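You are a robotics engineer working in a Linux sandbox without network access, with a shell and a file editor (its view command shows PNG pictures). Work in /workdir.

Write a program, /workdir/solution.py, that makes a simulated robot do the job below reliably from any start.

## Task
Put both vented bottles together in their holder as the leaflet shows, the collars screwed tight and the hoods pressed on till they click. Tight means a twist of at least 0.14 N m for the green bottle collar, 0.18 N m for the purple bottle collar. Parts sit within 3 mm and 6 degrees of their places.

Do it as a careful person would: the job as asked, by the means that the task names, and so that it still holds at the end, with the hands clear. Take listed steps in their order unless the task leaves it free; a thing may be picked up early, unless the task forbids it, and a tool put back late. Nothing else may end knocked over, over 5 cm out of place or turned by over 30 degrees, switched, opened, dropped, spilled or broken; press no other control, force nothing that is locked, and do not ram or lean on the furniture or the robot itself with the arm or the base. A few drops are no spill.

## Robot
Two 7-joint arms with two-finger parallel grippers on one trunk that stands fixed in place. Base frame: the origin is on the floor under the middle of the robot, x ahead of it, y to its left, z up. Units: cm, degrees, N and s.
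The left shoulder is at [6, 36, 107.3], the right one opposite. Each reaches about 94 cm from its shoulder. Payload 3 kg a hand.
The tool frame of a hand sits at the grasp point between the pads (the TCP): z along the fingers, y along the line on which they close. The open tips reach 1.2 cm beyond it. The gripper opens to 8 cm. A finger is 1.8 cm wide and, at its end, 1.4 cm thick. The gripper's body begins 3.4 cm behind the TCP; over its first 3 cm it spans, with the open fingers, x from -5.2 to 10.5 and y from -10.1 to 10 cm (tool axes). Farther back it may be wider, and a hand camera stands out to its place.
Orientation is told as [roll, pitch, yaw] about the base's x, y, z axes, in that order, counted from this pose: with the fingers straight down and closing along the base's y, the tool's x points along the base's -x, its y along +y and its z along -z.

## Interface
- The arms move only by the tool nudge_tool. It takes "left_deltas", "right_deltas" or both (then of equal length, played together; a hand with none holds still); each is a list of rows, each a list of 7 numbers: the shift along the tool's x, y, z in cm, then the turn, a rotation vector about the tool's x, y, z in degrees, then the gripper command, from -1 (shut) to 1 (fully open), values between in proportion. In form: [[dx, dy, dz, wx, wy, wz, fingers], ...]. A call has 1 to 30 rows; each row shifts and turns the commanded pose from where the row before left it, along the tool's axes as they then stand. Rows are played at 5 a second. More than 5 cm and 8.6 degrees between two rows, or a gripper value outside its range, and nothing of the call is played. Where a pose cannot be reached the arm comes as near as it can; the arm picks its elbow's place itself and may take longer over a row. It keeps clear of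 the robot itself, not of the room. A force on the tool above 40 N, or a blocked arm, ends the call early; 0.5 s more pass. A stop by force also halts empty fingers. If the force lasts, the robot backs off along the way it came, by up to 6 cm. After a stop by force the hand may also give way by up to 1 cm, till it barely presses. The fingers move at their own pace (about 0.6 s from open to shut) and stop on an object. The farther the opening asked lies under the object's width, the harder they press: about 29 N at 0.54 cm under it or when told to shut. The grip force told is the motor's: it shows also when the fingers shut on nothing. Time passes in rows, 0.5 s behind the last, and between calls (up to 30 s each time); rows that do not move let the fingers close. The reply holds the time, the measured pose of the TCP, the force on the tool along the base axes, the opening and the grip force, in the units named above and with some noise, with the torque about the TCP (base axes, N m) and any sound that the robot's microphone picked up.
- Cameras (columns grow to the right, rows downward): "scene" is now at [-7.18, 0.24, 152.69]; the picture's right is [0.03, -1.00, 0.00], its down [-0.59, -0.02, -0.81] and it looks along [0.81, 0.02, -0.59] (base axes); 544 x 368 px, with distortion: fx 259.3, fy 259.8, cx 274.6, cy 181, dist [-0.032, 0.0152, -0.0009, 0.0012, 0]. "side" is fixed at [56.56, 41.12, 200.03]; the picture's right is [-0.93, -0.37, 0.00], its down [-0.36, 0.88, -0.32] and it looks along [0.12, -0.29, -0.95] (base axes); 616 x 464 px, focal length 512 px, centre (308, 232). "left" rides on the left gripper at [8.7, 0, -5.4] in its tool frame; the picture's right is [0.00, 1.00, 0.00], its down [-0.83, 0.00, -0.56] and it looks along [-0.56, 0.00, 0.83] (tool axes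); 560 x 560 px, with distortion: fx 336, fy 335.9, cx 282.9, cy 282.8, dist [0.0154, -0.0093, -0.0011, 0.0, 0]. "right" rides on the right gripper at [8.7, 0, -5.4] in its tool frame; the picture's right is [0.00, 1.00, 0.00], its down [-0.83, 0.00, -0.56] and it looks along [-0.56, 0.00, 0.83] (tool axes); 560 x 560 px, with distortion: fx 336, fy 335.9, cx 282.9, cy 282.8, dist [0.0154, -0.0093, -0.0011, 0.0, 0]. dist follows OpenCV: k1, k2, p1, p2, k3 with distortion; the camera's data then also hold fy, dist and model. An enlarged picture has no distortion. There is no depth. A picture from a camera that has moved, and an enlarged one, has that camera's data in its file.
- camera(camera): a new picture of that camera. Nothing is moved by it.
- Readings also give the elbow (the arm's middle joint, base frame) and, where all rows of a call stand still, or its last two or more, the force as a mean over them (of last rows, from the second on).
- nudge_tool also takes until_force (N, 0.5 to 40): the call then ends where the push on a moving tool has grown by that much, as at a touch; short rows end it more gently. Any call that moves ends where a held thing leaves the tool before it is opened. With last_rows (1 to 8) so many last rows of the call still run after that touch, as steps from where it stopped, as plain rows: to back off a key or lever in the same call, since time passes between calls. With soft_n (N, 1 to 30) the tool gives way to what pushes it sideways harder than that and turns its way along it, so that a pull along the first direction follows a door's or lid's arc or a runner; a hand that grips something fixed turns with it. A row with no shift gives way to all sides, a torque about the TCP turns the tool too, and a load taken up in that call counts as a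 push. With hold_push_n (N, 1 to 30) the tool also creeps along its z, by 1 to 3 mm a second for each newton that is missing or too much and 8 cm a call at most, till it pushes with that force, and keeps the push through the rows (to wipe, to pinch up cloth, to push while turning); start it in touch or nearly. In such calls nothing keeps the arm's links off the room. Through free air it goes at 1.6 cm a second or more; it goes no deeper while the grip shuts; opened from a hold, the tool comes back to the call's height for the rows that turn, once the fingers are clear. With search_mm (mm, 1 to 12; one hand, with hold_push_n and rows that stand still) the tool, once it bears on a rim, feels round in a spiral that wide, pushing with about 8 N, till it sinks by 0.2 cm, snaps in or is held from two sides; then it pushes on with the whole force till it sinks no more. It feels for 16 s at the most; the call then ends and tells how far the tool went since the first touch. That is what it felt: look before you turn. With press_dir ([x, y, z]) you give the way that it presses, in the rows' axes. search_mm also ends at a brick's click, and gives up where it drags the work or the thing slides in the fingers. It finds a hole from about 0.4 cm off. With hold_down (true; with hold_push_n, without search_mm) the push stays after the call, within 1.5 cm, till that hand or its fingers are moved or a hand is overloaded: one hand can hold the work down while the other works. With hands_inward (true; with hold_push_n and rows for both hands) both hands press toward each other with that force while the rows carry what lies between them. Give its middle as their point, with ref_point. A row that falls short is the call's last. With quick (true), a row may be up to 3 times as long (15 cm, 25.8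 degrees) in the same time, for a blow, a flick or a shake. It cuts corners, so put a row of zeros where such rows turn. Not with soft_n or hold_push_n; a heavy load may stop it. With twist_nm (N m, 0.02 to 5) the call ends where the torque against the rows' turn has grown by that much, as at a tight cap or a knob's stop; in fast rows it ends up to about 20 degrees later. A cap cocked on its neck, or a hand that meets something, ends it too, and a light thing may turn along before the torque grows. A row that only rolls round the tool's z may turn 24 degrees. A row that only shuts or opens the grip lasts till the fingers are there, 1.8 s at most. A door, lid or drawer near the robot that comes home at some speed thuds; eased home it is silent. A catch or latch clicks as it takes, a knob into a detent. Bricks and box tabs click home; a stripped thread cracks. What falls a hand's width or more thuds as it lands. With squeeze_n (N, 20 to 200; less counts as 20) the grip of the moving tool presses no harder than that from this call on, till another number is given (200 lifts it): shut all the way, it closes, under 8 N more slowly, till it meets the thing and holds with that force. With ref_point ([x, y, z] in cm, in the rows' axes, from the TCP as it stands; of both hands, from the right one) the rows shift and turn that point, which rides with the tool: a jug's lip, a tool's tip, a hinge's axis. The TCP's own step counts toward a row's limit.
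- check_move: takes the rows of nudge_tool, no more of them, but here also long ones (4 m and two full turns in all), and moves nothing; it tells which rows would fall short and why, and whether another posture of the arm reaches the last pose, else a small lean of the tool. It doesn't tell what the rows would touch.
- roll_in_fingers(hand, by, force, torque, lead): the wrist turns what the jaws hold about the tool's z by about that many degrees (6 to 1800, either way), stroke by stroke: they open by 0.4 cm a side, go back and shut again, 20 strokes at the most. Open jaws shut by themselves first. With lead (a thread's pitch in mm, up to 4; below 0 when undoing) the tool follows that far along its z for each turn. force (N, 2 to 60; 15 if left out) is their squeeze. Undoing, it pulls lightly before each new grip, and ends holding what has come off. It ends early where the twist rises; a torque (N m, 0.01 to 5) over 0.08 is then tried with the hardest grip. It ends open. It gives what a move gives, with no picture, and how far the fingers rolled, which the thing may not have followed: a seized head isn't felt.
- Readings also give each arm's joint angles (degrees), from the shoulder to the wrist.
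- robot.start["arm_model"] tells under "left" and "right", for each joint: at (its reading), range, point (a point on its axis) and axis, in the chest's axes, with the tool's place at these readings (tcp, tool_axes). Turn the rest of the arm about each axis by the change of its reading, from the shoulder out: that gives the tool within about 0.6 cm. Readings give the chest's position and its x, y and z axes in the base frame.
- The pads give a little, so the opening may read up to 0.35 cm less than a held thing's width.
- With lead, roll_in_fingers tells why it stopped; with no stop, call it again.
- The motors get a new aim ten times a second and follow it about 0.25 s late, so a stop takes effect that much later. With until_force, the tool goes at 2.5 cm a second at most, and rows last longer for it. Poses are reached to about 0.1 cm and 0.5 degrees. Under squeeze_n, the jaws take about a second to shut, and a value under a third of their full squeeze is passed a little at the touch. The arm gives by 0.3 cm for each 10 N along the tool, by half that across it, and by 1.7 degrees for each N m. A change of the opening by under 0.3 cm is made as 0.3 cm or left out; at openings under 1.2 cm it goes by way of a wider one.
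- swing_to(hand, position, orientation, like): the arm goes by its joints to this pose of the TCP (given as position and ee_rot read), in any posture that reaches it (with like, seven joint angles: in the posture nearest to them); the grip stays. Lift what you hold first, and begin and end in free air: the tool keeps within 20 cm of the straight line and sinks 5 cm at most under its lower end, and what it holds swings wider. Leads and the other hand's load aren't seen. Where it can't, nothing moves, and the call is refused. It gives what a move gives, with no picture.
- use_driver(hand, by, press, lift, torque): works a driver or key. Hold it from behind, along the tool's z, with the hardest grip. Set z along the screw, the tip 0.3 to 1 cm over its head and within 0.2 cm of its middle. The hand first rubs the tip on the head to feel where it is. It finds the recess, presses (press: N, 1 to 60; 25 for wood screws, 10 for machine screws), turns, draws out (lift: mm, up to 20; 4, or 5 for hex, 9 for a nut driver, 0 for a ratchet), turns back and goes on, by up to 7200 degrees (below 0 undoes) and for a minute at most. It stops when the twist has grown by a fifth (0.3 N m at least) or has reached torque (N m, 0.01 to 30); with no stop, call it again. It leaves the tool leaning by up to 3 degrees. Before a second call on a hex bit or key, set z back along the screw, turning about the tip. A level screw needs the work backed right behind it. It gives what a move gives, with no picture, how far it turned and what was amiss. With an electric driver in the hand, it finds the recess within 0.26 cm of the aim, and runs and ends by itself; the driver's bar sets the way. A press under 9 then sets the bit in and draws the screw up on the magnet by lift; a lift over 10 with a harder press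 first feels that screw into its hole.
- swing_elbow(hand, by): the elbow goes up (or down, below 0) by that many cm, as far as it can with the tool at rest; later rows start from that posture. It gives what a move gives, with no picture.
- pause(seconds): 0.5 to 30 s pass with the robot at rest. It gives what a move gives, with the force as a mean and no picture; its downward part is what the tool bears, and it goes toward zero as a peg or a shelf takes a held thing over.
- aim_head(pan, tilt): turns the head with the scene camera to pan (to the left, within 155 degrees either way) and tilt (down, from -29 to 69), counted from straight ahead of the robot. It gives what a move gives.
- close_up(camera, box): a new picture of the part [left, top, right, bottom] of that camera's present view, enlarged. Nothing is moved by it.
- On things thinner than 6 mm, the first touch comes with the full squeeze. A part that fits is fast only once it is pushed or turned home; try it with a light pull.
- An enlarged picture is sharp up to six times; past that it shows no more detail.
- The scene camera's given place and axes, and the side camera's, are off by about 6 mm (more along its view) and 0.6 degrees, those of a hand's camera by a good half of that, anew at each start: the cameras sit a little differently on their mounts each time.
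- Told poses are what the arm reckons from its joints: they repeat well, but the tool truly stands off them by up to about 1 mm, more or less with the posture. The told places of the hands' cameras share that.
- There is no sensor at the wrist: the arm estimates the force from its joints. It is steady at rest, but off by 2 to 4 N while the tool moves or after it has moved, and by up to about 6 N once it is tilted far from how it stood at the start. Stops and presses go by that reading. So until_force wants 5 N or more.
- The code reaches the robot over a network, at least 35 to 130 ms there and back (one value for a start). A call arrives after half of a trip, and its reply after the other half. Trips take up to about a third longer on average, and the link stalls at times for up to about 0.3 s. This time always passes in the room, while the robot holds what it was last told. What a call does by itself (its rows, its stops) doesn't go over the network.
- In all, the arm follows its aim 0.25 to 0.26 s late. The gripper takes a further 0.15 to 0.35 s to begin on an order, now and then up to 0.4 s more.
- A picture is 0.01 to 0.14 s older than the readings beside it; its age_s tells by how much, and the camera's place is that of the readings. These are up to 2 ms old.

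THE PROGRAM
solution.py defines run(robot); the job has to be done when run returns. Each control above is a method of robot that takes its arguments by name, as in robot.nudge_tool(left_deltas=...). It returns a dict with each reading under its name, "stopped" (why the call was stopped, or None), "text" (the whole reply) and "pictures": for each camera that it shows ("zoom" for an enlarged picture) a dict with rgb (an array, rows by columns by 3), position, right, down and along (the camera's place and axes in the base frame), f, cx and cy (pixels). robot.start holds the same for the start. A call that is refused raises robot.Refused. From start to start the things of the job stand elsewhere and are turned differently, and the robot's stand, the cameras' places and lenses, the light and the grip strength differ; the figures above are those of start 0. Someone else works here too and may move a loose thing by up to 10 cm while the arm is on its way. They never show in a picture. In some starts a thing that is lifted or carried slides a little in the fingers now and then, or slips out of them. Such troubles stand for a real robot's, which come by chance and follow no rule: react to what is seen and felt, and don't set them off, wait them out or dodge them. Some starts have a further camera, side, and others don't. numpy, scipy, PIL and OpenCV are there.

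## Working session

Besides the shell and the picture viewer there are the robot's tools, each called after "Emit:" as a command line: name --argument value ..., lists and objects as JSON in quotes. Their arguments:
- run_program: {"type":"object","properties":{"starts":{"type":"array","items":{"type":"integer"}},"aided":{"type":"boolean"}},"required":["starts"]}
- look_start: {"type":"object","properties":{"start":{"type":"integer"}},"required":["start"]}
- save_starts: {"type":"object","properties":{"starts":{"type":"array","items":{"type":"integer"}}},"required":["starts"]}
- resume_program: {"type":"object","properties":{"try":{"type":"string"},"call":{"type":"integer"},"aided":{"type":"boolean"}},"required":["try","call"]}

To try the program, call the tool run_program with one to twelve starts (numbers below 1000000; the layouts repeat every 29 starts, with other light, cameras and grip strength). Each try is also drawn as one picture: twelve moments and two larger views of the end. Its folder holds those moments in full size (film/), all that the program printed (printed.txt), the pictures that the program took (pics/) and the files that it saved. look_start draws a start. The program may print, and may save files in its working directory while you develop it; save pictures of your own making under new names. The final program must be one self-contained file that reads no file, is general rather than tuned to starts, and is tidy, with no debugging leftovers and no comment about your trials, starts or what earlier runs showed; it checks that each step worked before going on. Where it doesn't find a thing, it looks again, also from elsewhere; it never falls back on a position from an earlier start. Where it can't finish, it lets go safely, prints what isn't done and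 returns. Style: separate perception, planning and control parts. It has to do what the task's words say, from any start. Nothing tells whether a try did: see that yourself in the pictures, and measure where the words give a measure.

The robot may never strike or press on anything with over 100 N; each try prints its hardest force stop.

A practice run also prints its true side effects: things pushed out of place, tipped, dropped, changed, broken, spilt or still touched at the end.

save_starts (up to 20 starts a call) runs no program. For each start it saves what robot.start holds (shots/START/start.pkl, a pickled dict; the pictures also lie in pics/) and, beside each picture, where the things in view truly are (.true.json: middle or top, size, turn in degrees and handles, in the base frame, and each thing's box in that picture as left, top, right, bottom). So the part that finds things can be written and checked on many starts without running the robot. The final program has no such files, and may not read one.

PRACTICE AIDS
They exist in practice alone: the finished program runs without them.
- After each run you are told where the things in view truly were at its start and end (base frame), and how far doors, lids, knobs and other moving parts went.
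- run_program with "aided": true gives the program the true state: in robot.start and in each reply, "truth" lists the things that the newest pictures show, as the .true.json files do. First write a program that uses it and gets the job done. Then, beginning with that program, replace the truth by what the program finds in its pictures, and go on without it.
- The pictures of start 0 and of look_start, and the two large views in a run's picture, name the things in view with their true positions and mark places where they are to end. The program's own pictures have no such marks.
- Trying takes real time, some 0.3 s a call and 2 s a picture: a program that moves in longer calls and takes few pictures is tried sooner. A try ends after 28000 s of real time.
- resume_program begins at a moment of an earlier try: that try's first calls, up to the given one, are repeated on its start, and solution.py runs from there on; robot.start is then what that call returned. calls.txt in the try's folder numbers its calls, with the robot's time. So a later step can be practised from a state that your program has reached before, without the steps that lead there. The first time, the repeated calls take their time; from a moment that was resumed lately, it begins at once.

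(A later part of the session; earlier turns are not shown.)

```bash
cd /workdir && wc -l src/*.py && cat src/a_head.py src/b_model.py
```

```text
   47 src/a_head.py
  275 src/b_model.py
  560 src/c_see.py
  230 src/d_plan.py
  400 src/e_act.py
 1512 total
"""Assembles two vented baby bottles in their twin holder.

Perception fits models of the parts to pictures from the hand cameras.
Planning picks hand attitudes that are in reach and clear of everything seen.
Control carries out the leaflet's steps and checks each before the next.
Units: cm, degrees, N; base frame unless said otherwise.
"""
import copy

import cv2
import numpy as np
from scipy import ndimage
from scipy.spatial.transform import Rotation

UP = np.array([0.0, 0.0, 1.0])


def unit(v):
    return v / (np.linalg.norm(v, axis=-1, keepdims=True) + 1e-12)


def turned(rotvec):
    """Rotation matrix of a rotation vector in radians."""
    return Rotation.from_rotvec(rotvec).as_matrix()


def yawed(degrees):
    return turned(np.radians(degrees) * UP)


def angle_between(a, b):
    return float(np.degrees(np.arccos(np.clip(unit(a) @ unit(b), -1, 1))))


def swing(a, b):
    """The least rotation that turns direction a into direction b."""
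    return turned(unit(np.cross(a, b + [1e-7, 2e-7, 0])) * np.radians(angle_between(a, b)))


class Trouble(Exception):
    """Something did not go as planned."""


class Lost(Trouble):
    """A part has left the fingers."""


# ----------------------------------------------------------------------------
# What the parts and the hand look like
# ----------------------------------------------------------------------------

PIXEL_ORIGIN = 0.5
MOUNT_SLACK = (0.4, 0.4, 0.4, 0.008, 0.008, 0.008)
VIEW_SLACK = (0.04, 0.04, 0.04, 0.001, 0.001, 0.001)
STANDING = (1.0, 1.0, 0.02, 0.01, 0.01, 0.01)
FLAT = (1.0, 1.0, 0.02, 0.01, 0.01, 8.0)
RESTING = (1.0, 1.0, 0.2, 1.0, 1.0, 0.01)
IN_CUP = (1.0, 1.0, 0.15, 0.7, 0.7, 0.01)
IN_HAND = (0.05, 0.1, 0.6, 1.0, 3.0, 0.01)
SET_ON = (0.3, 0.3, 0.5, 3.0, 3.0, 0.01)
SURE = 0.6
GOOD = 0.4
FAINT = 0.3
WORK_AREA = ((52.0, 96.0), (-58.0, 58.0))

# Hue, its half width, and the saturations at which likeness rises and falls.
PAINTS = {
    "tan": (34, 7, (0.22, 0.36, 1.0, 1.1)),
    "blue": (213, 8, (0.36, 0.48, 1.0, 1.1)),
    "slate": (208, 10, (0.11, 0.18, 0.34, 0.44)),
    "green": (119, 14, (0.27, 0.40, 1.0, 1.1)),
    "purple": (260, 12, (0.30, 0.42, 1.0, 1.1)),
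    "green band": (122, 16, (0.10, 0.28, 1.0, 1.1)),
    "purple band": (258, 14, (0.12, 0.28, 1.0, 1.1)),
    "pale green": (118, 18, (0.07, 0.15, 0.34, 0.48)),
    "pale purple": (260, 14, (0.09, 0.17, 0.36, 0.48)),
}


def block(x, y, z):
    """The eight corners of a box given by three ranges."""
    return np.array([[a, b, c] for a in x for b in y for c in z], float)


PAD = np.array([0.0, 0.0, 0.3])

# One finger in tool axes, y counted from its pad, with a margin all round.
FINGER_BLOCKS = [block((-1.0, 1.0), (-0.08, 1.55), (-0.7, 1.3)),
                 np.vstack([block((-1.05, 1.05), (0.3, 1.9), (-0.7, -0.3)),
                            block((-1.3, 1.3), (0.9, 3.5), (-3.6, -2.6))])]


class Piece:
    """A solid of revolution: a closed line of (radius, height) points round an upright axis."""

    CELL = 0.02

    def __init__(self, profile, at=(0.0, 0.0)):
        self.profile = np.array(profile, float)
        self.at = np.array([*at, 0.0])
        self.radius, self.height = self.profile.max(0)
        self.low = self.profile[:, 1].min()
        self.levels = np.linspace(0, self.height, 60)
        line = np.linspace(self.profile[:-1], self.profile[1:], 20).reshape(-1, 2)
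        self.girths = [line[line[:, 1] > level - 0.7, 0].max() for level in self.levels]
        cells = (self.profile + [0, 0.2]) / self.CELL
        self.solid = np.zeros((int(cells[:, 1].max()) + 12, int(cells[:, 0].max()) + 12), np.uint8)
        cv2.fillPoly(self.solid, [np.round(cells * 8).astype(np.int32)], 1, shift=3)
        self.solid = cv2.erode(self.solid, np.ones((5, 5), np.uint8), borderType=cv2.BORDER_REPLICATE)

    def holds(self, points):
        """Which points, in the part's axes, lie inside the material."""
        q = points - self.at
        column = np.minimum(np.hypot(q[..., 0], q[..., 1]) / self.CELL + 0.5, self.solid.shape[1] - 1)
        row = np.clip((q[..., 2] + 0.2) / self.CELL + 0.5, 0, self.solid.shape[0] - 1)
        return self.solid[row.astype(int), column.astype(int)] > 0

    def hides(self, points, eye):
        """Which points the eye can't see for this piece."""
        way = unit(eye - points)
        to_middle = self.at + UP * (self.low + self.height) / 2 - points
        reach = np.hypot(self.radius, (self.height - self.low) / 2)
        nearest = np.sum(to_middle * way, -1)
        chord = reach ** 2 - np.sum(to_middle ** 2, -1) + nearest ** 2
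        half = np.sqrt(np.maximum(chord, 0))
        first = np.maximum(nearest - half, 0.05)
        last = np.minimum(nearest + half, np.linalg.norm(eye - points, axis=-1))
        tried = last > first
        steps = first[tried, None] + (last - first)[tried, None] * np.linspace(0, 1, 72)
        hidden = np.zeros(len(points), bool)
        hidden[tried] = self.holds(points[tried, None] + steps[..., None] * way[tried, None]).any(1)
        return hidden

    def edges(self, eye, spacing):
        """Points on rings and side lines: place, tangent, rank (2 contour, 1 crease, 0 neither), profile index."""
        found = []
        to_eye = eye - self.at
        bearing, distance = np.arctan2(to_eye[1], to_eye[0]), np.hypot(*to_eye[:2])
        count = len(self.profile)
        for i, (r, z) in enumerate(self.profile):
            if r < 0.1:
                continue
            before, after = self.profile[i] - self.profile[i - 1], self.profile[(i + 1) % count] - self.profile[i]
            a = bearing + np.linspace(0, 2 * np.pi, max(10, int(2 * np.pi * r / spacing)), endpoint=False)
            ring = np.stack([r * np.cos(a), r * np.sin(a), np.full_like(a, z)], -1)
            along = np.stack([-np.sin(a), np.cos(a), 0 * a], -1)
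            sight = np.stack([distance * np.cos(a - bearing) - r, np.full_like(a, to_eye[2] - z)], -1)
            contour = (sight @ (before[::-1] * [1, -1])) * (sight @ (after[::-1] * [1, -1])) < 0
            found.append((ring, along, np.where(contour, 2, angle_between(before, after) > 42), np.full(len(a), i + 0.0)))
            if abs(after[1]) < 0.3:
                continue
            slope = after[0] / after[1]
            cosine = (r + slope * (to_eye[2] - z)) / max(distance, 1e-6)
            if abs(cosine) < 1:
                n = max(2, int(np.linalg.norm(after) / spacing))
                share = (np.arange(n) + 0.5) / n
                for a in bearing + np.arccos(cosine) * np.array([1, -1]):
                    spread = np.array([[np.cos(a), np.sin(a), 0], [0, 0, 1]])
                    found.append(((self.profile[i] + share[:, None] * after) @ spread,
                                  np.tile(unit(after @ spread), (n, 1)), np.full(n, 2), i + share))
        points, along, rank, index = (np.concatenate(column) for column in zip(*found))
        return points + self.at, along, rank, index

    def hulls(self):
        """Sets of points whose convex hulls make up the piece."""
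        a = np.linspace(0, 2 * np.pi, 48, endpoint=False)
        r, z = self.profile[:, :1], self.profile[:, 1:]
        rings = np.stack([r * np.cos(a), r * np.sin(a), z + 0 * a], -1) + self.at
        return np.concatenate([rings, np.roll(rings, 1, 0)], 1)


class Plate:
    """A flat rectangle with round corners."""

    def __init__(self, length, width, corner, height, inset=0.0):
        self.core = np.array([length / 2 - corner, width / 2 - corner])
        self.corner, self.height, self.inset, self.radius = corner, height, inset, width / 2

    def border(self, spacing):
        """Points round the foot of the plate and the outward directions there."""
        points, outward = [], []
        for quarter, signs in enumerate([(1, 1), (-1, 1), (-1, -1), (1, -1)]):
            a = (quarter + np.linspace(0, 1, 2 + int(1.6 * self.corner / spacing))) * np.pi / 2
            arc = np.stack([np.cos(a), np.sin(a)], -1)
            length = 2 * self.core[quarter % 2]
            run = np.arange(spacing, length, spacing)[:, None] * [-arc[-1, 1], arc[-1, 0]]
            bend = self.core * signs + self.corner * arc
            points += [bend, bend[-1] + run]
            outward += [arc, np.tile(arc[-1], (len(run), 1))]
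        return (np.pad(np.vstack(v), ((0, 0), (0, 1))) for v in (points, outward))

    def beyond(self, points):
        """How far points lie outside the border, seen from above; inside is negative."""
        q = np.abs(points[..., :2]) - self.core
        return np.linalg.norm(np.maximum(q, 0), axis=-1) + np.minimum(q.max(-1), 0) - self.corner

    def hides(self, points, eye):
        return np.zeros(len(points), bool)

    def edges(self, eye, spacing):
        points, outward = self.border(2 * spacing)
        far = np.sum((eye - points) * outward, -1) < 0
        points = np.where(far[:, None], points + self.height * UP, points - self.inset * outward)
        return points, np.cross(UP, outward), np.zeros(len(far), int), -1.0 - far

    def hulls(self):
        points, outward = self.border(1.0)
        return np.vstack([points - self.inset * outward, points + self.height * UP])[None]


class Shape:
    """A kind of thing: its pieces and paint.

    mark is the height and radius of the painted bulk. band names the two profile
    points between which alone a clear bottle is painted.
    """

    def __init__(self, pieces, paint, mark, band=None):
        self.pieces, self.paint, self.mark, self.band = pieces, paint, mark, band
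        self.radius = max(p.radius for p in pieces)
        self.height = max(p.height for p in pieces)


def bottle_shape(neck, height, colour):
    body = neck + 0.6
    profile = [(0, 0), (body - 0.2, 0), (body, 0.2), (body + 0.03, height - 3.83), (body + 0.04, height - 3.13),
               (neck, height - 1.9), (neck, height), (0, height)]
    return Shape([Piece(profile)], colour + " band", (height - 4.0, body), band=(3, 4))


def vent_shape(neck, length, tube):
    """The vent, with its tube or, where that is hidden, without."""
    knob = neck - 1.05
    stem = [(0, 0), (0.38, 0), (0.38, length - 2.4)] if tube else [(0, length - 2.4)]
    head = [(neck - 0.72, length - 2.4), (neck - 0.38, length - 1.9), (neck - 0.38, length - 1.5), (neck, length - 1.5),
            (neck, length - 1.3), (knob, length - 1.3), (knob, length - 0.25), (knob - 0.2, length), (0, length)]
    return Shape([Piece(stem + head)], "blue", (length - 1.3, neck))


def teat_shape(neck):
    profile = [(0, 0), (neck, 0), (neck, 0.25), (neck - 0.55, 0.25), (neck - 0.55, 1.5), (neck - 0.85, 2.0),
               (0.6, 2.5), (0.52, 3.0), (0.62, 3.5), (0.5, 3.9), (0, 4.1)]
    return Shape([Piece(profile)], "tan", (1.2, neck))


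def collar_shape(neck, colour):
    profile = [(neck + 0.15, 0), (neck + 0.5, 0), (neck + 0.5, 1.6), (neck + 0.15, 1.6), (neck + 0.15, 2.1),
               (neck + 0.05, 2.2), (neck - 0.46, 2.2), (neck - 0.46, 1.6), (neck + 0.1, 1.55)]
    return Shape([Piece(profile)], colour, (1.2, neck + 0.5))


def hood_shape(neck, colour):
    profile = [(0, 0), (neck + 0.48, 0), (neck + 0.48, 2.17), (neck - 0.21, 4.16), (neck - 0.61, 4.46), (0, 4.46)]
    return Shape([Piece(profile)], "pale " + colour, (2.2, neck + 0.5))


def holder_shape():
    cups = [Piece([(bore, CUP_FLOOR + 0.05), (bore + 0.58, CUP_FLOOR + 0.05), (bore + 0.58, 3.59), (bore + 0.19, 3.64),
                   (bore, 3.2)], at=(along, 0)) for bore, along in ((2.9, -CUP_APART / 2), (2.4, CUP_APART / 2))]
    return Shape([Plate(18.95, 8.32, 2.6, 0.75, 0.05), *cups], "tan", (1.8, 6.0))


def rack_shape(post_at, post_height):
    post = Piece([(0, RACK_FLOOR), (0.82, RACK_FLOOR), (0.82, post_height), (0, post_height)], at=post_at)
    return Shape([Plate(24.95, 17.0, 1.5, 1.15, 0.2), post], "slate", (0.5, 9.0))


class Part:
    """One part of a kit and how it is handled.

    hold is the height of the grip above the part's foot and width the part's width there.
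    seat is the height of its foot above the bottle's when set on, and clear how far it
    has to rise from there to be free. body is where it was last seen.
    """

    def __init__(self, kit, kind, shape, hold, width, seat, clear, held_shape=None):
        self.kit, self.kind, self.shape, self.held_shape = kit, kind, shape, held_shape or shape
        self.hold, self.width, self.seat, self.clear = hold, width, seat, clear
        self.name = f"{kit.colour} {kind}"
        self.body = None
        self.placed = False


class Kit:
    """The parts of one bottle, in the leaflet's order, and their rack."""

    def __init__(self, colour, neck, height, tight, cup, post_at):
        self.colour, self.tight, self.cup = colour, tight, np.array([cup, 0, CUP_FLOOR])
        length = height - 1.9
        self.bottle = Part(self, "bottle", bottle_shape(neck, height, colour), height - 0.7, 2 * neck, 0.0, 2.9)
        self.vent = Part(self, "vent", vent_shape(neck, length, False), length + 0.1, 2 * neck - 2.1, 3.4,
                         height - 3.4, vent_shape(neck, length, True))
        self.teat = Part(self, "teat", teat_shape(neck), 1.65, 2 * neck - 1.1, height + 0.2, 1.3)
        self.collar = Part(self, "collar", collar_shape(neck, colour), 1.8, 2 * neck + 1.0, height - 0.7, 4.8)
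        self.hood = Part(self, "hood", hood_shape(neck, colour), 1.8, 2 * neck + 0.96, height + 0.5, 3.6)
        self.parts = [self.bottle, self.vent, self.teat, self.collar, self.hood]
        self.rack_shape = rack_shape(post_at, height - 3.4)
        self.lift = min(13.5 - height, 2.2)
        self.rack = None
        self.screwed = False

    def turning_point(self):
        """Where the pads hold the collar to turn it, with the palm just clear of the teat."""
        return self.bottle.body.at(self.bottle.shape.height + 0.85)


def make_kits():
    """The short bottle comes first at each step, since the tall one would stand in the hand's way."""
    return [Kit("purple", 1.7, 10.5, 0.18, cup=CUP_APART / 2, post_at=(8.5, 4.5)),
            Kit("green", 2.2, 13.5, 0.14, cup=-CUP_APART / 2, post_at=(-8.5, 4.5))]


COUNTER = 91.0
RACK_FLOOR = 0.4
VENT_ON_POST = 1.3
CUP_FLOOR = 0.8
CUP_APART = 10.35
SCREWED_DOWN = 0.5
SQUASH = {"bottle": 0.97, "vent": 0.975, "collar": 1.0, "hood": 1.0}
HOLDER = holder_shape()
```

```bash
cd /workdir && cat src/d_plan.py
```

```text
# ----------------------------------------------------------------------------
# Planning
# ----------------------------------------------------------------------------

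FINGERS_DOWN = np.diag([-1.0, 1.0, -1.0])
CAMERA = np.array([8.7, 0.0, -5.4])
CAMERA_SIGHT = np.array([-0.56, 0.0, 0.83])
YAWS = np.arange(-85, 101, 5)
LEANS = (15, 20, 25, 30, 35)
ROOM = 1.1
FINGER_BOXES = [((-0.9, 0.9), (0, 1.4), (-0.8, 1.2)), ((-1.1, 1.1), (0.5, 2.8), (-3.4, -1.8))]
HAND_BOXES = [((-1.9, 1.9), (-10.1, 10.1), (-4.4, -3.4)), ((-3.2, 3.2), (-10.2, 10.2), (-9.0, -5.5)),
              ((-5.2, -3.0), (-1.5, 1.5), (-8.2, -4.6)), ((3.0, 9.6), (-1.4, 1.4), (-7.5, -4.8)),
              ((9.6, 10.7), (-1.4, 1.4), (-7.5, -6.6)), ((-4.5, 4.5), (-3.0, 3.0), (-17.0, -10.0))]


def attitude(yaw, lean):
    """Tool axes with the fingers leaning outward by lean, in the direction yaw."""
    return Rotation.from_euler("yz", [-lean, yaw], degrees=True).as_matrix() @ FINGERS_DOWN


def tool_at(pad, axes):
    """The tool's pose with the middle of its pads at a point."""
    return Body(None, pad - axes @ PAD, axes)


def shifted(pose, shift):
    return Body(pose.shape, pose.place + shift, pose.axes)


def heading(pose):
    """The level direction in which a leaning hand points."""
    return unit(np.cross(pose.axes[:, 1], UP))


def backed(pose, distance):
    return shifted(pose, -distance * heading(pose))


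def raised_to(pose, height):
    return shifted(pose, max(height - pose.place[2], 0) * UP)


def box_points(x, y, z, step=1.2):
    """Points over a box."""
    axes = [np.linspace(low, high, 2 + int((high - low) / step)) for low, high in (x, y, z)]
    points = np.stack(np.meshgrid(*axes), -1).reshape(-1, 3)
    return points[np.any((points == points.min(0)) | (points == points.max(0)), 1)]


def hand_boxes(opening):
    """The boxes that hold the fingers and the rest of the hand, as ranges along the tool's axes."""
    fingers = [(x, tuple(sorted(side * (opening / 2 + edge) for edge in y)), z)
               for x, y, z in FINGER_BOXES for side in (1, -1)]
    return fingers + HAND_BOXES


def hand_points(opening):
    """Points over the hand, in tool axes."""
    return np.vstack([box_points(*box, step=1.8 if box[2][0] < -4 else 0.8) for box in hand_boxes(opening)])


def hand_distances(points, pose, opening):
    """How far points lie from a hand at this pose."""
    local = pose.local(points)
    ranges = np.array(hand_boxes(opening))
    return np.min([np.linalg.norm(local - np.clip(local, *box.T), axis=-1) for box in ranges], 0)


def outside(sideways, above):
    """Distance from a solid, given the distances beyond its side and above its top."""
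    return np.hypot(np.maximum(sideways, 0), np.maximum(above, 0)) + np.minimum(np.maximum(sideways, above), 0)


def distances(points, body):
    """How far points lie from a body."""
    local = body.local(points)
    found = []
    for piece in body.shape.pieces:
        if isinstance(piece, Plate):
            beyond = piece.beyond(local)
            found += [outside(np.abs(beyond + 0.25) - 0.3, local[..., 2] - piece.height - 0.1),
                      outside(beyond, local[..., 2] - RACK_FLOOR)]
        else:
            q = local - piece.at
            found.append(outside(np.hypot(q[..., 0], q[..., 1]) - np.interp(q[..., 2], piece.levels, piece.girths),
                                 np.maximum(q[..., 2] - piece.height, -q[..., 2])))
    return np.min(found, 0)


def spare_reach(shoulder, pose):
    """How much farther the arm could stretch at this pose of the tool."""
    way = pose.place - 20.7 * pose.axis - shoulder
    along = way @ pose.axis
    return 71.9 - np.hypot(along, np.linalg.norm(way - along * pose.axis) - 8.8)


class Planner:
    """Chooses attitudes of the hand that are in reach and clear of the things in the world."""

    def __init__(self, world):
        self.world = world

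    def merits(self, arm, poses, opening, obstacles):
        """How good each pose is; it can't be used where this is below 0."""
        world = self.world
        points = np.array([pose.world(hand_points(opening)) for pose in poses])
        height = points[..., 2] - world.counter
        room = np.min([height] + [distances(points, body) for body in obstacles], (0, 2))
        behind = np.zeros(len(poses))
        for rack in (kit.rack for kit in world.kits if kit.rack is not None):
            local = rack.local(points)
            past = np.where(np.abs(local[..., 0]) < 20, local[..., 1] - 8.5 - height / 2.5, -1)
            behind = np.maximum(behind, past.max(1))
        reach = np.array([spare_reach(arm.shoulder, pose) for pose in poses])
        askew = np.array([angle_between(heading(pose), (pose.place - arm.shoulder) * [1, 1, 0]) for pose in poses])
        comfort = np.minimum(room, 0.5) * 4 + np.minimum(room, 2.0) + np.minimum(reach, 3.0) / 2 - askew / 100
        return np.where((room > 0.1) & (reach > 0.7), np.maximum(comfort + 3 - behind, 0.01), -1.0)

    def grips(self, arm, part, body, lean, touched):
        """For every yaw, the pose that holds a part standing as body does, and its merit."""
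        tip = swing(UP, body.axis)
        poses = [tool_at(body.at(part.hold), tip @ attitude(yaw, lean)) for yaw in YAWS]
        return poses, self.merits(arm, poses, part.width + ROOM, self.world.bodies(*touched))

    def pick(self, arms, part):
        """The arm and the pose with which to take a part, such that it can also be set in its place."""
        world, best = self.world, (0.0, None, None)
        under = world.stack(part.kit) if np.linalg.norm(part.body.place - world.seat(part).place) < 3 else []
        for arm in arms:
            for lean in LEANS:
                poses, at_pick = self.grips(arm, part, part.body, lean, [part.body, *under])
                _, at_seat = self.grips(arm, part, world.seat(part), lean, [part.body, *world.stack(part.kit)])
                if min(at_pick.max(), at_seat.max()) > 0:
                    merit = at_pick.max() + at_seat.max() - abs(lean - 20) / 25
                    merit += 3 * (arm.shoulder[1] * (part.body.place[1] - world.holder.place[1]) > 0)
                    best = max(best, (merit, arm, poses[at_pick.argmax()]), key=first_of)
        if best[1] is None:
            raise Trouble(f"no hand can take the {part.name}")
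        return best[1:]

    def put(self, arm, part, goal, touched):
        """The pose that brings a held part to stand as goal does."""
        upright = swing(part.body.axis, goal.axis) @ arm.pose.axes
        facing = np.degrees(np.arctan2(-upright[1, 0], -upright[0, 0]))
        poses = [self.bring(arm.pose, part, goal, turned(np.radians(yaw - facing) * goal.axis) @ upright) for yaw in YAWS]
        merits = self.merits(arm, poses, part.width + ROOM, self.world.bodies(part.body, *touched))
        if merits.max() < 0:
            raise Trouble(f"the {part.name} can't be set down as it is held")
        return poses[merits.argmax()]

    @staticmethod
    def bring(tool, part, goal, axes):
        """The pose near these axes that brings a held part to stand as goal does."""
        turn = axes @ tool.axes.T
        turn = swing(turn @ part.body.axis, goal.axis) @ turn
        return Body(None, goal.place + turn @ (tool.place - part.body.place), turn @ tool.axes)

    def turning_grips(self, arm, collar, lean, lift=0.0):
        """For every yaw, the pose that holds a collar on its bottle, and its merit."""
        kit = collar.kit
        poses = [tool_at(kit.turning_point() + lift * UP, attitude(yaw, lean)) for yaw in YAWS]
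        return poses, self.merits(arm, poses, collar.width + ROOM, self.world.bodies(*self.world.stack(kit)))

    @staticmethod
    def best_stroke(poses, merits):
        """Of the clockwise strokes through these poses, the best one's merit, first pose and angle."""
        best = (0.0, None, 0)
        for first in np.flatnonzero(merits > 0):
            for last in range(max(first - 18, 0), first - 2):
                angle = YAWS[first] - YAWS[last]
                worst = merits[last:first + 1].min()
                if worst > 0 and worst + angle / 25 > best[0]:
                    best = (worst + angle / 25, poses[first], angle)
        return best

    def spin(self, arms, collar):
        """The arm, first pose and angle of the strokes that run a collar down."""
        options = []
        for arm in arms:
            for lean in LEANS:
                merit, pose, angle = self.best_stroke(*self.turning_grips(arm, collar, lean))
                if merit > 0:
                    options.append((merit - lean / 25, arm, pose, angle))
        if not options:
            raise Trouble(f"no hand can turn the {collar.name}")
        return max(options, key=first_of)[1:]

    def steadying_grips(self, arm, kit):
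        """The best few poses, with their merits, that hold a kit's raised bottle from the front."""
        bottle, stack, grips = kit.bottle.body, self.world.stack(kit), []
        obstacles = self.world.bodies(*stack) + [shifted(body, kit.lift * UP) for body in stack]
        opening = 2 * (bottle.shape.radius + ROOM)
        for yaw in range(-45, 46, 5):
            pose = backed(Body(None, [*bottle.middle[:2], self.world.counter + 9.7], attitude(yaw, 74)), 0.9)
            merit = self.merits(arm, [backed(pose, back) for back in (0, 3, 7, 11)], opening, obstacles).min()
            if merit > 0:
                grips.append((merit, pose))
        return sorted(grips, key=first_of, reverse=True)[:6]

    def tighten(self, arms, collar):
        """The steadying arm and its pose, and the turning arm with the first pose and angle of its strokes."""
        kit, options = collar.kit, []
        hand = hand_points(collar.width + ROOM)
        for steady, turner in (arms, arms[::-1]):
            holds = self.steadying_grips(steady, kit)
            for lean in range(0, 31, 5):
                poses, merits = self.turning_grips(turner, collar, lean, kit.lift)
                points = np.array([pose.world(hand) for pose in poses])
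                for held_merit, held in holds:
                    room = hand_distances(points, held, 2 * kit.bottle.shape.radius).min(1)
                    merit, pose, angle = self.best_stroke(poses, np.where(room > 0.4, merits + 3 * np.minimum(room, 1.2), -1) * (merits > 0))
                    if merit > 0:
                        options.append((merit + held_merit, steady, held, turner, pose, angle))
        if not options:
            raise Trouble(f"the hands have no room to tighten the {collar.name}")
        return max(options, key=first_of)[1:]

    def viewpoint(self, arm, target, yaw, lean, distance, lowest):
        """A pose in reach, no lower than lowest, from which the hand's camera faces a point."""
        for more in range(0, 40, 5):
            axes = attitude(yaw, lean + more)
            sight = axes @ CAMERA_SIGHT
            place = target - distance * sight - axes @ CAMERA
            pose = raised_to(Body(None, place, axes), lowest)
            if spare_reach(arm.shoulder, pose) > 1.5:
                return pose
        raise Trouble("a place to look from is out of reach")
```

```bash
cd /workdir && cat src/e_act.py; cat dev/tail.py; cat dev/mk.sh; cat dev/ed.py
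```

```text
# ----------------------------------------------------------------------------
# Control
# ----------------------------------------------------------------------------

THREAD = 700


class Arm:
    """One arm with its gripper and camera."""

    def __init__(self, robot, side):
        self.robot, self.side = robot, side
        self.sign = 1 if side == "left" else -1
        self.readings = robot.start
        self.mount = Mount(robot.start["pictures"][side])
        chest = np.array(robot.start["chest axes"], float).T
        self.shoulder = np.array(robot.start["chest position"]) + chest @ robot.start["arm_model"][side]["point"][0]
        self.fingers = 1.0
        self.load = None
        self.heard = False

    def reading(self, name):
        return np.array(self.readings[f"{self.side}_{name}"], float)

    @property
    def pose(self):
        axes = Rotation.from_euler("xyz", self.reading("ee_rot"), degrees=True).as_matrix() @ FINGERS_DOWN
        return Body(None, self.reading("position"), axes)

    @property
    def opening(self):
        return float(self.reading("grip_width"))

    def play(self, rows, **options):
        """Plays rows of shift and turn with the fingers as they are; returns why it stopped, if it did."""
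        before = self.pose
        rows = [[*map(float, row), self.fingers] for row in rows]
        self.readings = self.robot.nudge_tool(**{f"{self.side}_deltas": rows}, **options)
        if self.load is not None:
            self.load.body = self.load.body.carried(before, self.pose)
        self.heard = "heard: snap" in self.readings["text"]
        if "out of reach" in self.readings["text"]:
            raise Trouble("a pose was out of reach")
        return self.readings["stopped"]

    def move(self, *poses, step=4.0, **options):
        """Goes through the poses in straight lines; returns why it stopped, if it did."""
        rows, now = [], self.pose
        for pose in poses:
            turn = Rotation.from_matrix(now.axes.T @ pose.axes).as_rotvec()
            count = int(max(np.linalg.norm(pose.place - now.place) / step, np.degrees(np.linalg.norm(turn)) / 8)) + 1
            for i in range(count):
                axes = now.axes @ turned(turn * i / count)
                rows.append([*((pose.place - now.place) @ axes / count), *np.degrees(turn / count)])
            now = pose
        for first in range(0, len(rows), 30):
            stopped = self.play(rows[first:first + 30], **options)
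            if stopped:
                return stopped
        return None

    def go(self, *poses, within=0.3, **options):
        """Goes through the poses and ends within this distance of the last."""
        goal = poses[-1]
        for _ in range(5):
            stopped = self.move(*poses, **options)
            self.check_load()
            if stopped and "held thing" not in stopped:
                raise Trouble(f"the {self.side} hand met something")
            now = self.pose
            askew = Rotation.from_matrix(now.axes.T @ goal.axes).magnitude()
            if max(np.linalg.norm(now.place - goal.place), 8 * askew) < within:
                return
            poses = [raised_to(goal, now.place[2]), goal] if stopped else [goal]
        if np.linalg.norm(now.place - goal.place) > within + 0.3:
            raise Trouble(f"the {self.side} hand does not get there")

    def rest(self):
        self.play(np.zeros((2, 6)))

    def holds(self, part):
        return self.reading("gripper_force") > 0.9 and 0.5 * part.width < self.opening < part.width + 0.4

    def check_load(self):
        part = self.load
        if part is not None and not self.holds(part):
            self.rest()
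            if not self.holds(part):
                self.load = None
                raise Lost(f"the {part.name} slipped out of the fingers")

    def open_to(self, width, **options):
        self.fingers = float(np.clip(width / 4 - 1, -1, 1))
        self.play(np.zeros((1, 6)), **options)

    def look(self):
        picture = self.robot.camera(camera=self.side)["pictures"][self.side]
        return View(picture, self.mount, (self.pose, self.opening))


class Job:
    """Carries out the leaflet's steps."""

    def __init__(self, robot):
        self.world = World()
        self.planner = Planner(self.world)
        self.arms = [Arm(robot, "left"), Arm(robot, "right")]
        self.working = None

    # Getting about

    def travel_height(self, arm):
        """The tool's height at which it and its load pass over everything."""
        if arm.load is None:
            return self.world.top() + 2.8
        hangs = max(arm.pose.place[2] - arm.load.body.place[2], 1.3)
        return self.world.top(arm.load.body) + 2.0 + hangs

    def travel(self, arm, pose, **options):
        """Goes up, over and down to a pose, once the other arm has made way."""
        if self.working not in (None, arm):
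            other, self.working = self.working, None
            self.park(other)
        self.working = arm
        height = self.travel_height(arm)
        arm.go(raised_to(arm.pose, height), raised_to(pose, height), **options)

    def park(self, arm):
        self.travel(arm, Body(None, [48, 38 * arm.sign, self.world.counter + 27], attitude(0, 15)), within=1.0)
        self.working = None

    def look_from(self, arm, target, yaw, lean, distance):
        pose = self.planner.viewpoint(arm, np.array(target, float), yaw, lean, distance, self.travel_height(arm))
        self.travel(arm, pose, within=0.2)
        return arm.look()

    # Finding things

    def survey(self):
        """Finds the parts, racks and holder, and how each hand's camera sits."""
        world = self.world
        for arm in self.arms:
            views = [self.look_from(arm, (73, 24 * arm.sign, world.counter + 5), 0, 0, 34)]
            found = self.find_loose(views)
            marks = [part.body for part in found if part.kind in ("teat", "collar", "hood")]
            if len(marks) < 2:
                continue
            middle = np.mean([body.place for body in marks], 0) + 4 * UP
            for yaw, lean in ((-55, 5), (-15, 28), (45, 15), (10, -12)):
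                views.append(self.look_from(arm, middle, yaw * arm.sign, lean, 31))
            world.counter += calibrate(marks, views, world.bodies(*marks)).moved[-1]
            self.find_loose(views)
            for kit in world.kits:
                if kit.vent in found or kit.rack is None and kit.vent.body is not None:
                    world.find_rack(kit, views)
            world.find_holder(views)

    def find_loose(self, views):
        """Notes the loose parts that the views show well and that lie on their side; returns them."""
        found = []
        for part in sorted(self.world.parts, key=lambda part: part.kind in ("bottle", "vent")):
            body, quality = self.world.find_standing(part, views)
            if quality > GOOD and body.place[1] * views[0].place[1] > 0:
                part.body = body
                found.append(part)
        return found

    def search(self, arm, near, found):
        """Looks at a place and then all over the counter till found(view) holds."""
        z = self.world.counter + 4
        spots = [(*near[:2], z)] + [(75, y * arm.sign, z) for y in (8, 30)]
        for spot in spots:
            for yaw, lean in ((-20, 5), (25, 10)):
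                if found(self.look_from(arm, spot, yaw * arm.sign, lean, 32)):
                    return True
        return False

    def find_part(self, arm, part):
        def found(view):
            body, quality = self.world.find_standing(part, [view])
            if quality > GOOD:
                part.body = body
            return quality > GOOD

        near = np.array([73, 20 * arm.sign]) if part.body is None else part.body.place
        part.body = None
        if not self.search(arm, near, found):
            raise Trouble(f"the {part.name} is not to be found")

    def find_holder(self, arm):
        near = np.array([75, 0]) if self.world.holder is None else self.world.holder.place
        if not self.search(arm, near, lambda view: self.world.find_holder([view])):
            raise Trouble("the holder is not to be found")

    # Taking and setting down

    def take(self, part):
        """Grips a part where it stands and lifts it; returns the arm."""
        world = self.world
        arm, pose = self.planner.pick(self.arms, part)
        back = -0.4 * max(self.travel_height(arm) - pose.place[2] - 8, 0) * unit(-pose.axes[:, 0] * [1, 1, 0])
        arm.fingers = min((part.width + ROOM) / 4 - 1, 1)
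        self.travel(arm, shifted(pose, back), within=0.2)
        over = part.shape.height - part.hold + 2.5
        for lift in (over, 0.0, 0.0):
            old = part.body
            if not world.see_again(part, arm.look()):
                raise Trouble(f"the {part.name} has been moved")
            pose = tool_at(part.body.at(part.hold), pose.axes)
            if np.linalg.norm(part.body.place - old.place) > 0.5:
                raise Trouble(f"the {part.name} has shifted")
            if np.linalg.norm(arm.pose.place - pose.place) < 0.12:
                break
            goal = shifted(pose, lift * UP)
            arm.go(raised_to(goal, arm.pose.place[2]), goal, within=0.1, step=2.0, until_force=10)
        self.grip(arm, part)
        part.body = Body(part.held_shape, part.body.place, part.body.axes)
        arm.load = part
        arm.go(shifted(arm.pose, (part.clear + 0.8 if part.kind == "vent" else 2.0) * UP), step=1.5)
        return arm

    def grip(self, arm, part):
        if part.kind == "teat":
            arm.open_to(part.width - 0.33, squeeze_n=200)
            arm.rest()
        else:
            arm.open_to(0, squeeze_n=60 if part.kind == "collar" else 25)
        if not arm.holds(part):
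            raise Trouble(f"the fingers did not shut on the {part.name}")

    def let_go(self, arm, part):
        arm.load = None
        arm.open_to(part.width + ROOM)
        part.body = part.body.reshaped(part.shape)

    def see_seat(self, part, view):
        if part.kind == "bottle":
            return self.world.see_holder(view)
        return self.world.see_stack(part.kit, view)

    def lower(self, arm, pose):
        """Goes straight down to a pose and a little past it till the load bears; returns how far short it ends."""
        for force in (6, 9):
            stopped = arm.move(shifted(pose, -0.25 * UP), step=0.3, until_force=force)
            short = arm.pose.place[2] - pose.place[2]
            if not stopped or short < 0.3:
                break
        return short

    def set_in(self, arm, part):
        """Carries a held part over its place, lines it up by sight and sets it in."""
        world, planner = self.world, self.planner
        hover = (part.clear + 1.0) * UP
        pose = None
        for _ in range(7):
            if pose is None:
                pose = planner.put(arm, part, world.seat(part), world.stack(part.kit))
                self.travel(arm, shifted(pose, hover), within=0.2)
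            view = arm.look()
            if not world.see_held(part, view):
                raise Trouble(f"the {part.name} does not show in the hand")
            if not self.see_seat(part, view):
                self.find_holder(arm)
                pose = None
                continue
            pose = planner.bring(arm.pose, part, world.seat(part), pose.axes)
            goal = shifted(pose, hover)
            if np.linalg.norm(arm.pose.place - goal.place) > 0.5:
                arm.go(raised_to(goal, arm.pose.place[2]), goal, within=0.1, step=2.0)
                continue
            near = shifted(pose, min(part.clear + 0.4, 3.3 if part.kind == "bottle" else 1.7) * UP)
            arm.go(raised_to(near, arm.pose.place[2]), within=0.1)
            short = np.inf if arm.move(near, step=1.0, until_force=8) else self.lower(arm, pose)
            print("   short %.2f" % short, arm.reading("wrist_force"))
            if short < 0.4:
                return
            arm.go(goal, within=0.1, step=1.5)
        raise Trouble(f"the {part.name} does not go in")

    def place(self, part):
        """Takes a part, sets it in its place and sees that it sits there."""
        arm = self.take(part)
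        self.set_in(arm, part)
        if part.kind == "hood":
            self.press_home(arm, part)
        self.let_go(arm, part)
        arm.go(shifted(arm.pose, 3.0 * UP), within=0.2, step=2.0)
        aside, high, tilt = self.world.see_seated(part, arm.look())
        print("   seated", part.name, "aside %.2f high %.2f tilt %.1f" % (aside, high, tilt))
        part.placed = aside < 0.4 and abs(high) < 0.3 and tilt < 6
        if not part.placed:
            raise Trouble(f"the {part.name} does not sit in its place")

    # Screwing and pressing

    def stroke(self, arm, collar, angle, rate, push=None, **options):
        """Turns a gripped collar clockwise about its axis at this many degrees a row."""
        pose = arm.pose
        down = -UP @ pose.axes
        count = max(int(np.ceil(angle / rate)), 1)
        if push:
            options.update(hold_push_n=push, press_dir=down.tolist())
        rows = [[0, 0, 0, *(down * angle / count)]] * count
        return arm.play(rows, ref_point=pose.local(collar.body.at(collar.hold)).tolist(), **options)

    def regrip(self, arm, collar, axes):
        """Opens, winds back round the collar to these axes, lines up by sight and shuts; returns its height."""
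        arm.open_to(collar.width + ROOM)
        arm.go(tool_at(collar.body.at(collar.hold), axes), within=0.25, step=2.0, until_force=12)
        aside, high, tilt = self.world.see_seated(collar, arm.look())
        print("   collar aside %.2f high %.2f tilt %.1f" % (aside, high, tilt))
        if not np.isfinite(aside):
            raise Trouble(f"the {collar.name} is not where it was")
        arm.go(tool_at(collar.body.at(collar.hold), axes), within=0.1)
        self.grip(arm, collar)
        return high

    def ease(self, arm, height):
        """Takes the push off what the hand grips."""
        arm.move(Body(None, [*arm.pose.place[:2], height], arm.pose.axes), step=0.3)

    def screw(self, collar):
        """Runs a collar down its thread, stroke by stroke, and tightens it."""
        kit = collar.kit
        arm, lean, yaw, angle = self.planner.sweep(self.arms, collar)
        print("sweep", arm.side, lean, yaw, angle)
        axes = attitude(yaw, lean)
        arm.fingers = (collar.width + ROOM) / 4 - 1
        self.travel(arm, tool_at(collar.body.at(collar.hold), axes))
        for _ in range(int(np.ceil(THREAD / angle))):
            self.regrip(arm, collar, axes)
            self.stroke(arm, collar, angle, 7, push=8)
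        for push in (28, 30, 32, 34):
            self.regrip(arm, collar, axes)
            self.stroke(arm, collar, 0, 1, push=push)
            for _ in range(3):
                if arm.reading("wrist_force")[2] < push - 4:
                    self.stroke(arm, collar, 0, 1, push=push)
            before = arm.reading("ft_torque")
            stopped = self.stroke(arm, collar, min(angle, 60), 2, twist_nm=kit.tight + 0.08)
            print("   tighten", push, before, arm.reading("ft_torque"), arm.reading("wrist_force"), stopped)
            if stopped and "torque" in stopped or stopped and "twist" in stopped:
                kit.screwed = True
                break
        arm.open_to(collar.width + ROOM)
        arm.go(shifted(arm.pose, 3.0 * UP), within=0.2, step=2.0)
        aside, high, tilt = self.world.see_seated(collar, arm.look())
        print("   collar aside %.2f high %.2f tilt %.1f" % (aside, high, tilt))
        kit.screwed = True

    def press_home(self, arm, hood):
        """Presses a held hood down till it clicks."""
        start = arm.pose
        for _ in range(8):
            arm.move(shifted(arm.pose, -0.25 * UP), step=0.1)
            print("   press", arm.pose.place[2] - start.place[2], arm.reading("wrist_force"), arm.heard, arm.opening)
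            if arm.heard or arm.reading("wrist_force")[2] > 30:
                break
        self.ease(arm, start.place[2])

    # The whole job

    def next_step(self):
        """The first of the leaflet's steps that is not done, and its part."""
        for parts in zip(*(kit.parts for kit in self.world.kits)):
            for part in parts:
                if not part.placed:
                    return self.place, part
                if part.kind == "collar" and not part.kit.screwed:
                    return self.screw, part
        return None

    def recover(self, part):
        arm = self.working
        if arm.load is not None:
            raise Trouble("still holding")
        arm.open_to(max(part.width + ROOM, arm.opening))
        self.travel(arm, arm.pose)
        if not part.placed:
            self.find_part(arm, part)

    def run(self):
        self.survey()
        troubles = 0
        while (step := self.next_step()) and troubles < 6:
            action, part = step
            try:
                action(part)
            except Trouble as trouble:
                print("Trouble:", trouble)
                troubles += 1
                self.recover(part)
        self.park(self.working)


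def run(robot):
    try:
        Job(robot).run()
    except Trouble as trouble:
        print("Not done:", trouble)


# ---- development harness ----
import pickle, time, traceback
np.set_printoptions(precision=2, suppress=True, linewidth=170)
TRUE_NAMES = {'green bottle': 'tall vented bottle', 'green vent': 'wide vent tube', 'green teat': 'wide latex teat', 'green collar': 'green bottle collar', 'green hood': 'green teat hood',
              'purple bottle': 'short vented bottle', 'purple vent': 'narrow vent tube', 'purple teat': 'narrow latex teat', 'purple collar': 'purple bottle collar', 'purple hood': 'purple teat hood'}
DEV = dict(truth={}, n=0, log=open('trace.txt', 'w'), pics=0, job=None, states={})
def trace(*a): print(*a, file=DEV['log'], flush=True)
class Spy:
    def __init__(s, robot): s.r = robot; s.start = robot.start; s.Refused = robot.Refused; s.note(robot.start)
    def note(s, r):
        job = DEV['job']; held = [TRUE_NAMES[a.load.name] for a in job.arms if a.load] if job else []
        for t in r.get('truth') or []:
            old = DEV['truth'].get(t['name']); DEV['truth'][t['name']] = t
            if old and 'tilt' in t and t['name'] != 'carrot chunk' and t['name'] not in held + DEV.get('held', []) and (np.linalg.norm(np.subtract(old['centre'], t['centre'])) > 0.9 or abs(old.get('tilt', 0)-t['tilt']) > 8):
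                print('   TRUTH %d %s %s -> %s tilt %g yaw %g->%g' % (DEV['n'], t['name'], old['centre'], t['centre'], t['tilt'], old.get('yaw', 0), t.get('yaw', 0)))
        if r.get('truth'): DEV['held'] = held
    def __getattr__(s, name):
        def call(**k):
            DEV['n'] += 1
            r = getattr(s.r, name)(**k); s.note(r)
            if name == 'nudge_tool':
                h = 'left' if 'left_deltas' in k else 'right'
                notes = [l[:140] for l in r['text'].split('\n') if l and not l.startswith(('left_', 'right_', 'time_s', 'chest', 'head', 'left joints', 'right joints', 'stopped', 'stops so far'))]
                trace(DEV['n'], h[0], len(k[h+'_deltas']), {a: b for a, b in k.items() if a[-6:] != 'deltas' and a not in ('press_dir', 'ref_point')} or '', r[h+'_position'], np.round(r[h+'_ee_rot']), 'F', r[h+'_wrist_force'], 'Tz', r[h+'_ft_torque'][2], 'w', r[h+'_grip_width'], r[h+'_gripper_force'], 'STOP '+r['stopped'][:90] if r['stopped'] else '', *notes)
            else: trace(DEV['n'], name, k)
            return r
        return call
def true_err(name, body):
    t = DEV['truth'].get(TRUE_NAMES.get(name, name))
    if t is None or body is None: return ''
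    hgt = max(t['size']) if 'vent' in name or 'bottle' in name[-6:] else t['size'][2]
    return 'err %s tilt %.1f/%g' % (body.at(body.shape.height/2) - t['centre'], body.tilt, t['tilt'])
_best_fit = best_fit
_refit = refit
def refit(*a, **k):
    b, q = _refit(*a, **k); DEV['q'] = q; return b, q
def best_fit(guesses, views, *a, **k):
    b, q = _best_fit(guesses, views, *a, **k); DEV['q'] = q; return b, q
def spy_on(cls, name, show):
    f = getattr(cls, name)
    def g(*a, **k):
        t = time.process_time(); r = f(*a, **k); trace('    ', name, show(r, *a), 'q %.2f' % DEV.get('q', 0), '%.1fs' % (time.process_time()-t)); return r
    setattr(cls, name, g)
for n in ('see_again', 'see_held'): spy_on(World, n, lambda r, w, p, *a: '%s %s %s' % (p.name, r, true_err(p.name, p.body)))
spy_on(World, 'see_stack', lambda r, w, k, *a: '%s %s' % (r, true_err(k.bottle.name, k.bottle.body)))
for n in ('see_holder', 'find_holder'): spy_on(World, n, lambda r, w, *a: '%s %s' % (r, true_err('twin bottle holder', w.holder)))
spy_on(World, 'find_standing', lambda r, w, p, *a: '%s %.2f %s' % (p.name, r[1], true_err(p.name, r[0]) if r[1] > 0.3 else ''))
def yaws(p):
    T = DEV['truth']; return 'yaw %g bottle %g z %s' % (T[TRUE_NAMES[p.name]]['yaw'], T[TRUE_NAMES[p.kit.bottle.name]]['yaw'], T[TRUE_NAMES[p.name]]['foot_top_z'][0]) if TRUE_NAMES[p.name] in T else ''
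spy_on(World, 'see_seated', lambda r, w, p, *a: '%s %s %s %s' % (p.name, np.array(r), true_err(p.name, p.body), yaws(p)))
_look = Arm.look
def look(self):
    v = _look(self); job = DEV['job']; DEV['pics'] += 1
    DEV['states'][DEV['n']] = dict(side=self.side, rgb=cv2.imencode('.png', v.rgb)[1], cam=dict(position=v.told_place, right=v.told_axes[:,0], down=v.told_axes[:,1], along=v.told_axes[:,2], f=v.focal[0], fy=v.focal[1], cx=v.centre[0]+PIXEL_ORIGIN, cy=v.centre[1]+PIXEL_ORIGIN, dist=v.dist),
        hand=(v.hand[0].place, v.hand[0].axes, v.hand[1]), truth=dict(DEV['truth']), state=snapshot(job))
    return v
Arm.look = look
def snapshot(job):
    w = job.world; f = lambda b: None if b is None else (b.place.copy(), b.axes.copy())
    return dict(counter=w.counter, holder=f(w.holder), racks=[f(k.rack) for k in w.kits], parts=[(f(p.body), p.placed, p.body is not None and p.body.shape is not p.shape, p.seat) for p in w.parts],
                arms=[(a.mount.offset.copy(), a.mount.white.copy(), a.fingers, a.load and w.parts.index(a.load)) for a in job.arms])
_init = Job.__init__
def init(self, robot): _init(self, robot); DEV['job'] = self
Job.__init__ = init
_print = print
def print(*a, **k):
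    if 'file' not in k: _print('#', *a, file=DEV['log'], flush=True)
    if 'file' in k or not str(a[0]).startswith('  ') or 'TRUTH' in str(a[0]): _print(*a, **k)
_run = run
def run(robot):
    t = time.time()
    try: _run(Spy(robot))
    finally:
        pickle.dump(DEV['states'], open('looks.pkl', 'wb')); _print('calls', DEV['n'], 'pics', DEV['pics'], 'real %.0f cpu %.0f' % (time.time()-t, time.process_time()))
#!/bin/bash
cd /workdir; cat src/[a-e]_*.py > solution.py
[ "$1" = final ] || cat dev/tail.py $@ >> solution.py
python -m py_compile solution.py && wc -l solution.py
A, B, C, D, E, T = 'src/a_head.py', 'src/b_model.py', 'src/c_see.py', 'src/d_plan.py', 'src/e_act.py', 'dev/tail.py'
def sub(f, a, b, n=1):
    s = open(f).read(); assert s.count(a) >= 1, (f, a); open(f, 'w').write(s.replace(a, b) if n == 0 else s.replace(a, b, n))
def span(f, a, b, new):
    s = open(f).read(); i = s.index(a); j = len(s) if b is None else s.index(b, i + 1); open(f, 'w').write(s[:i] + new + s[j:])
```

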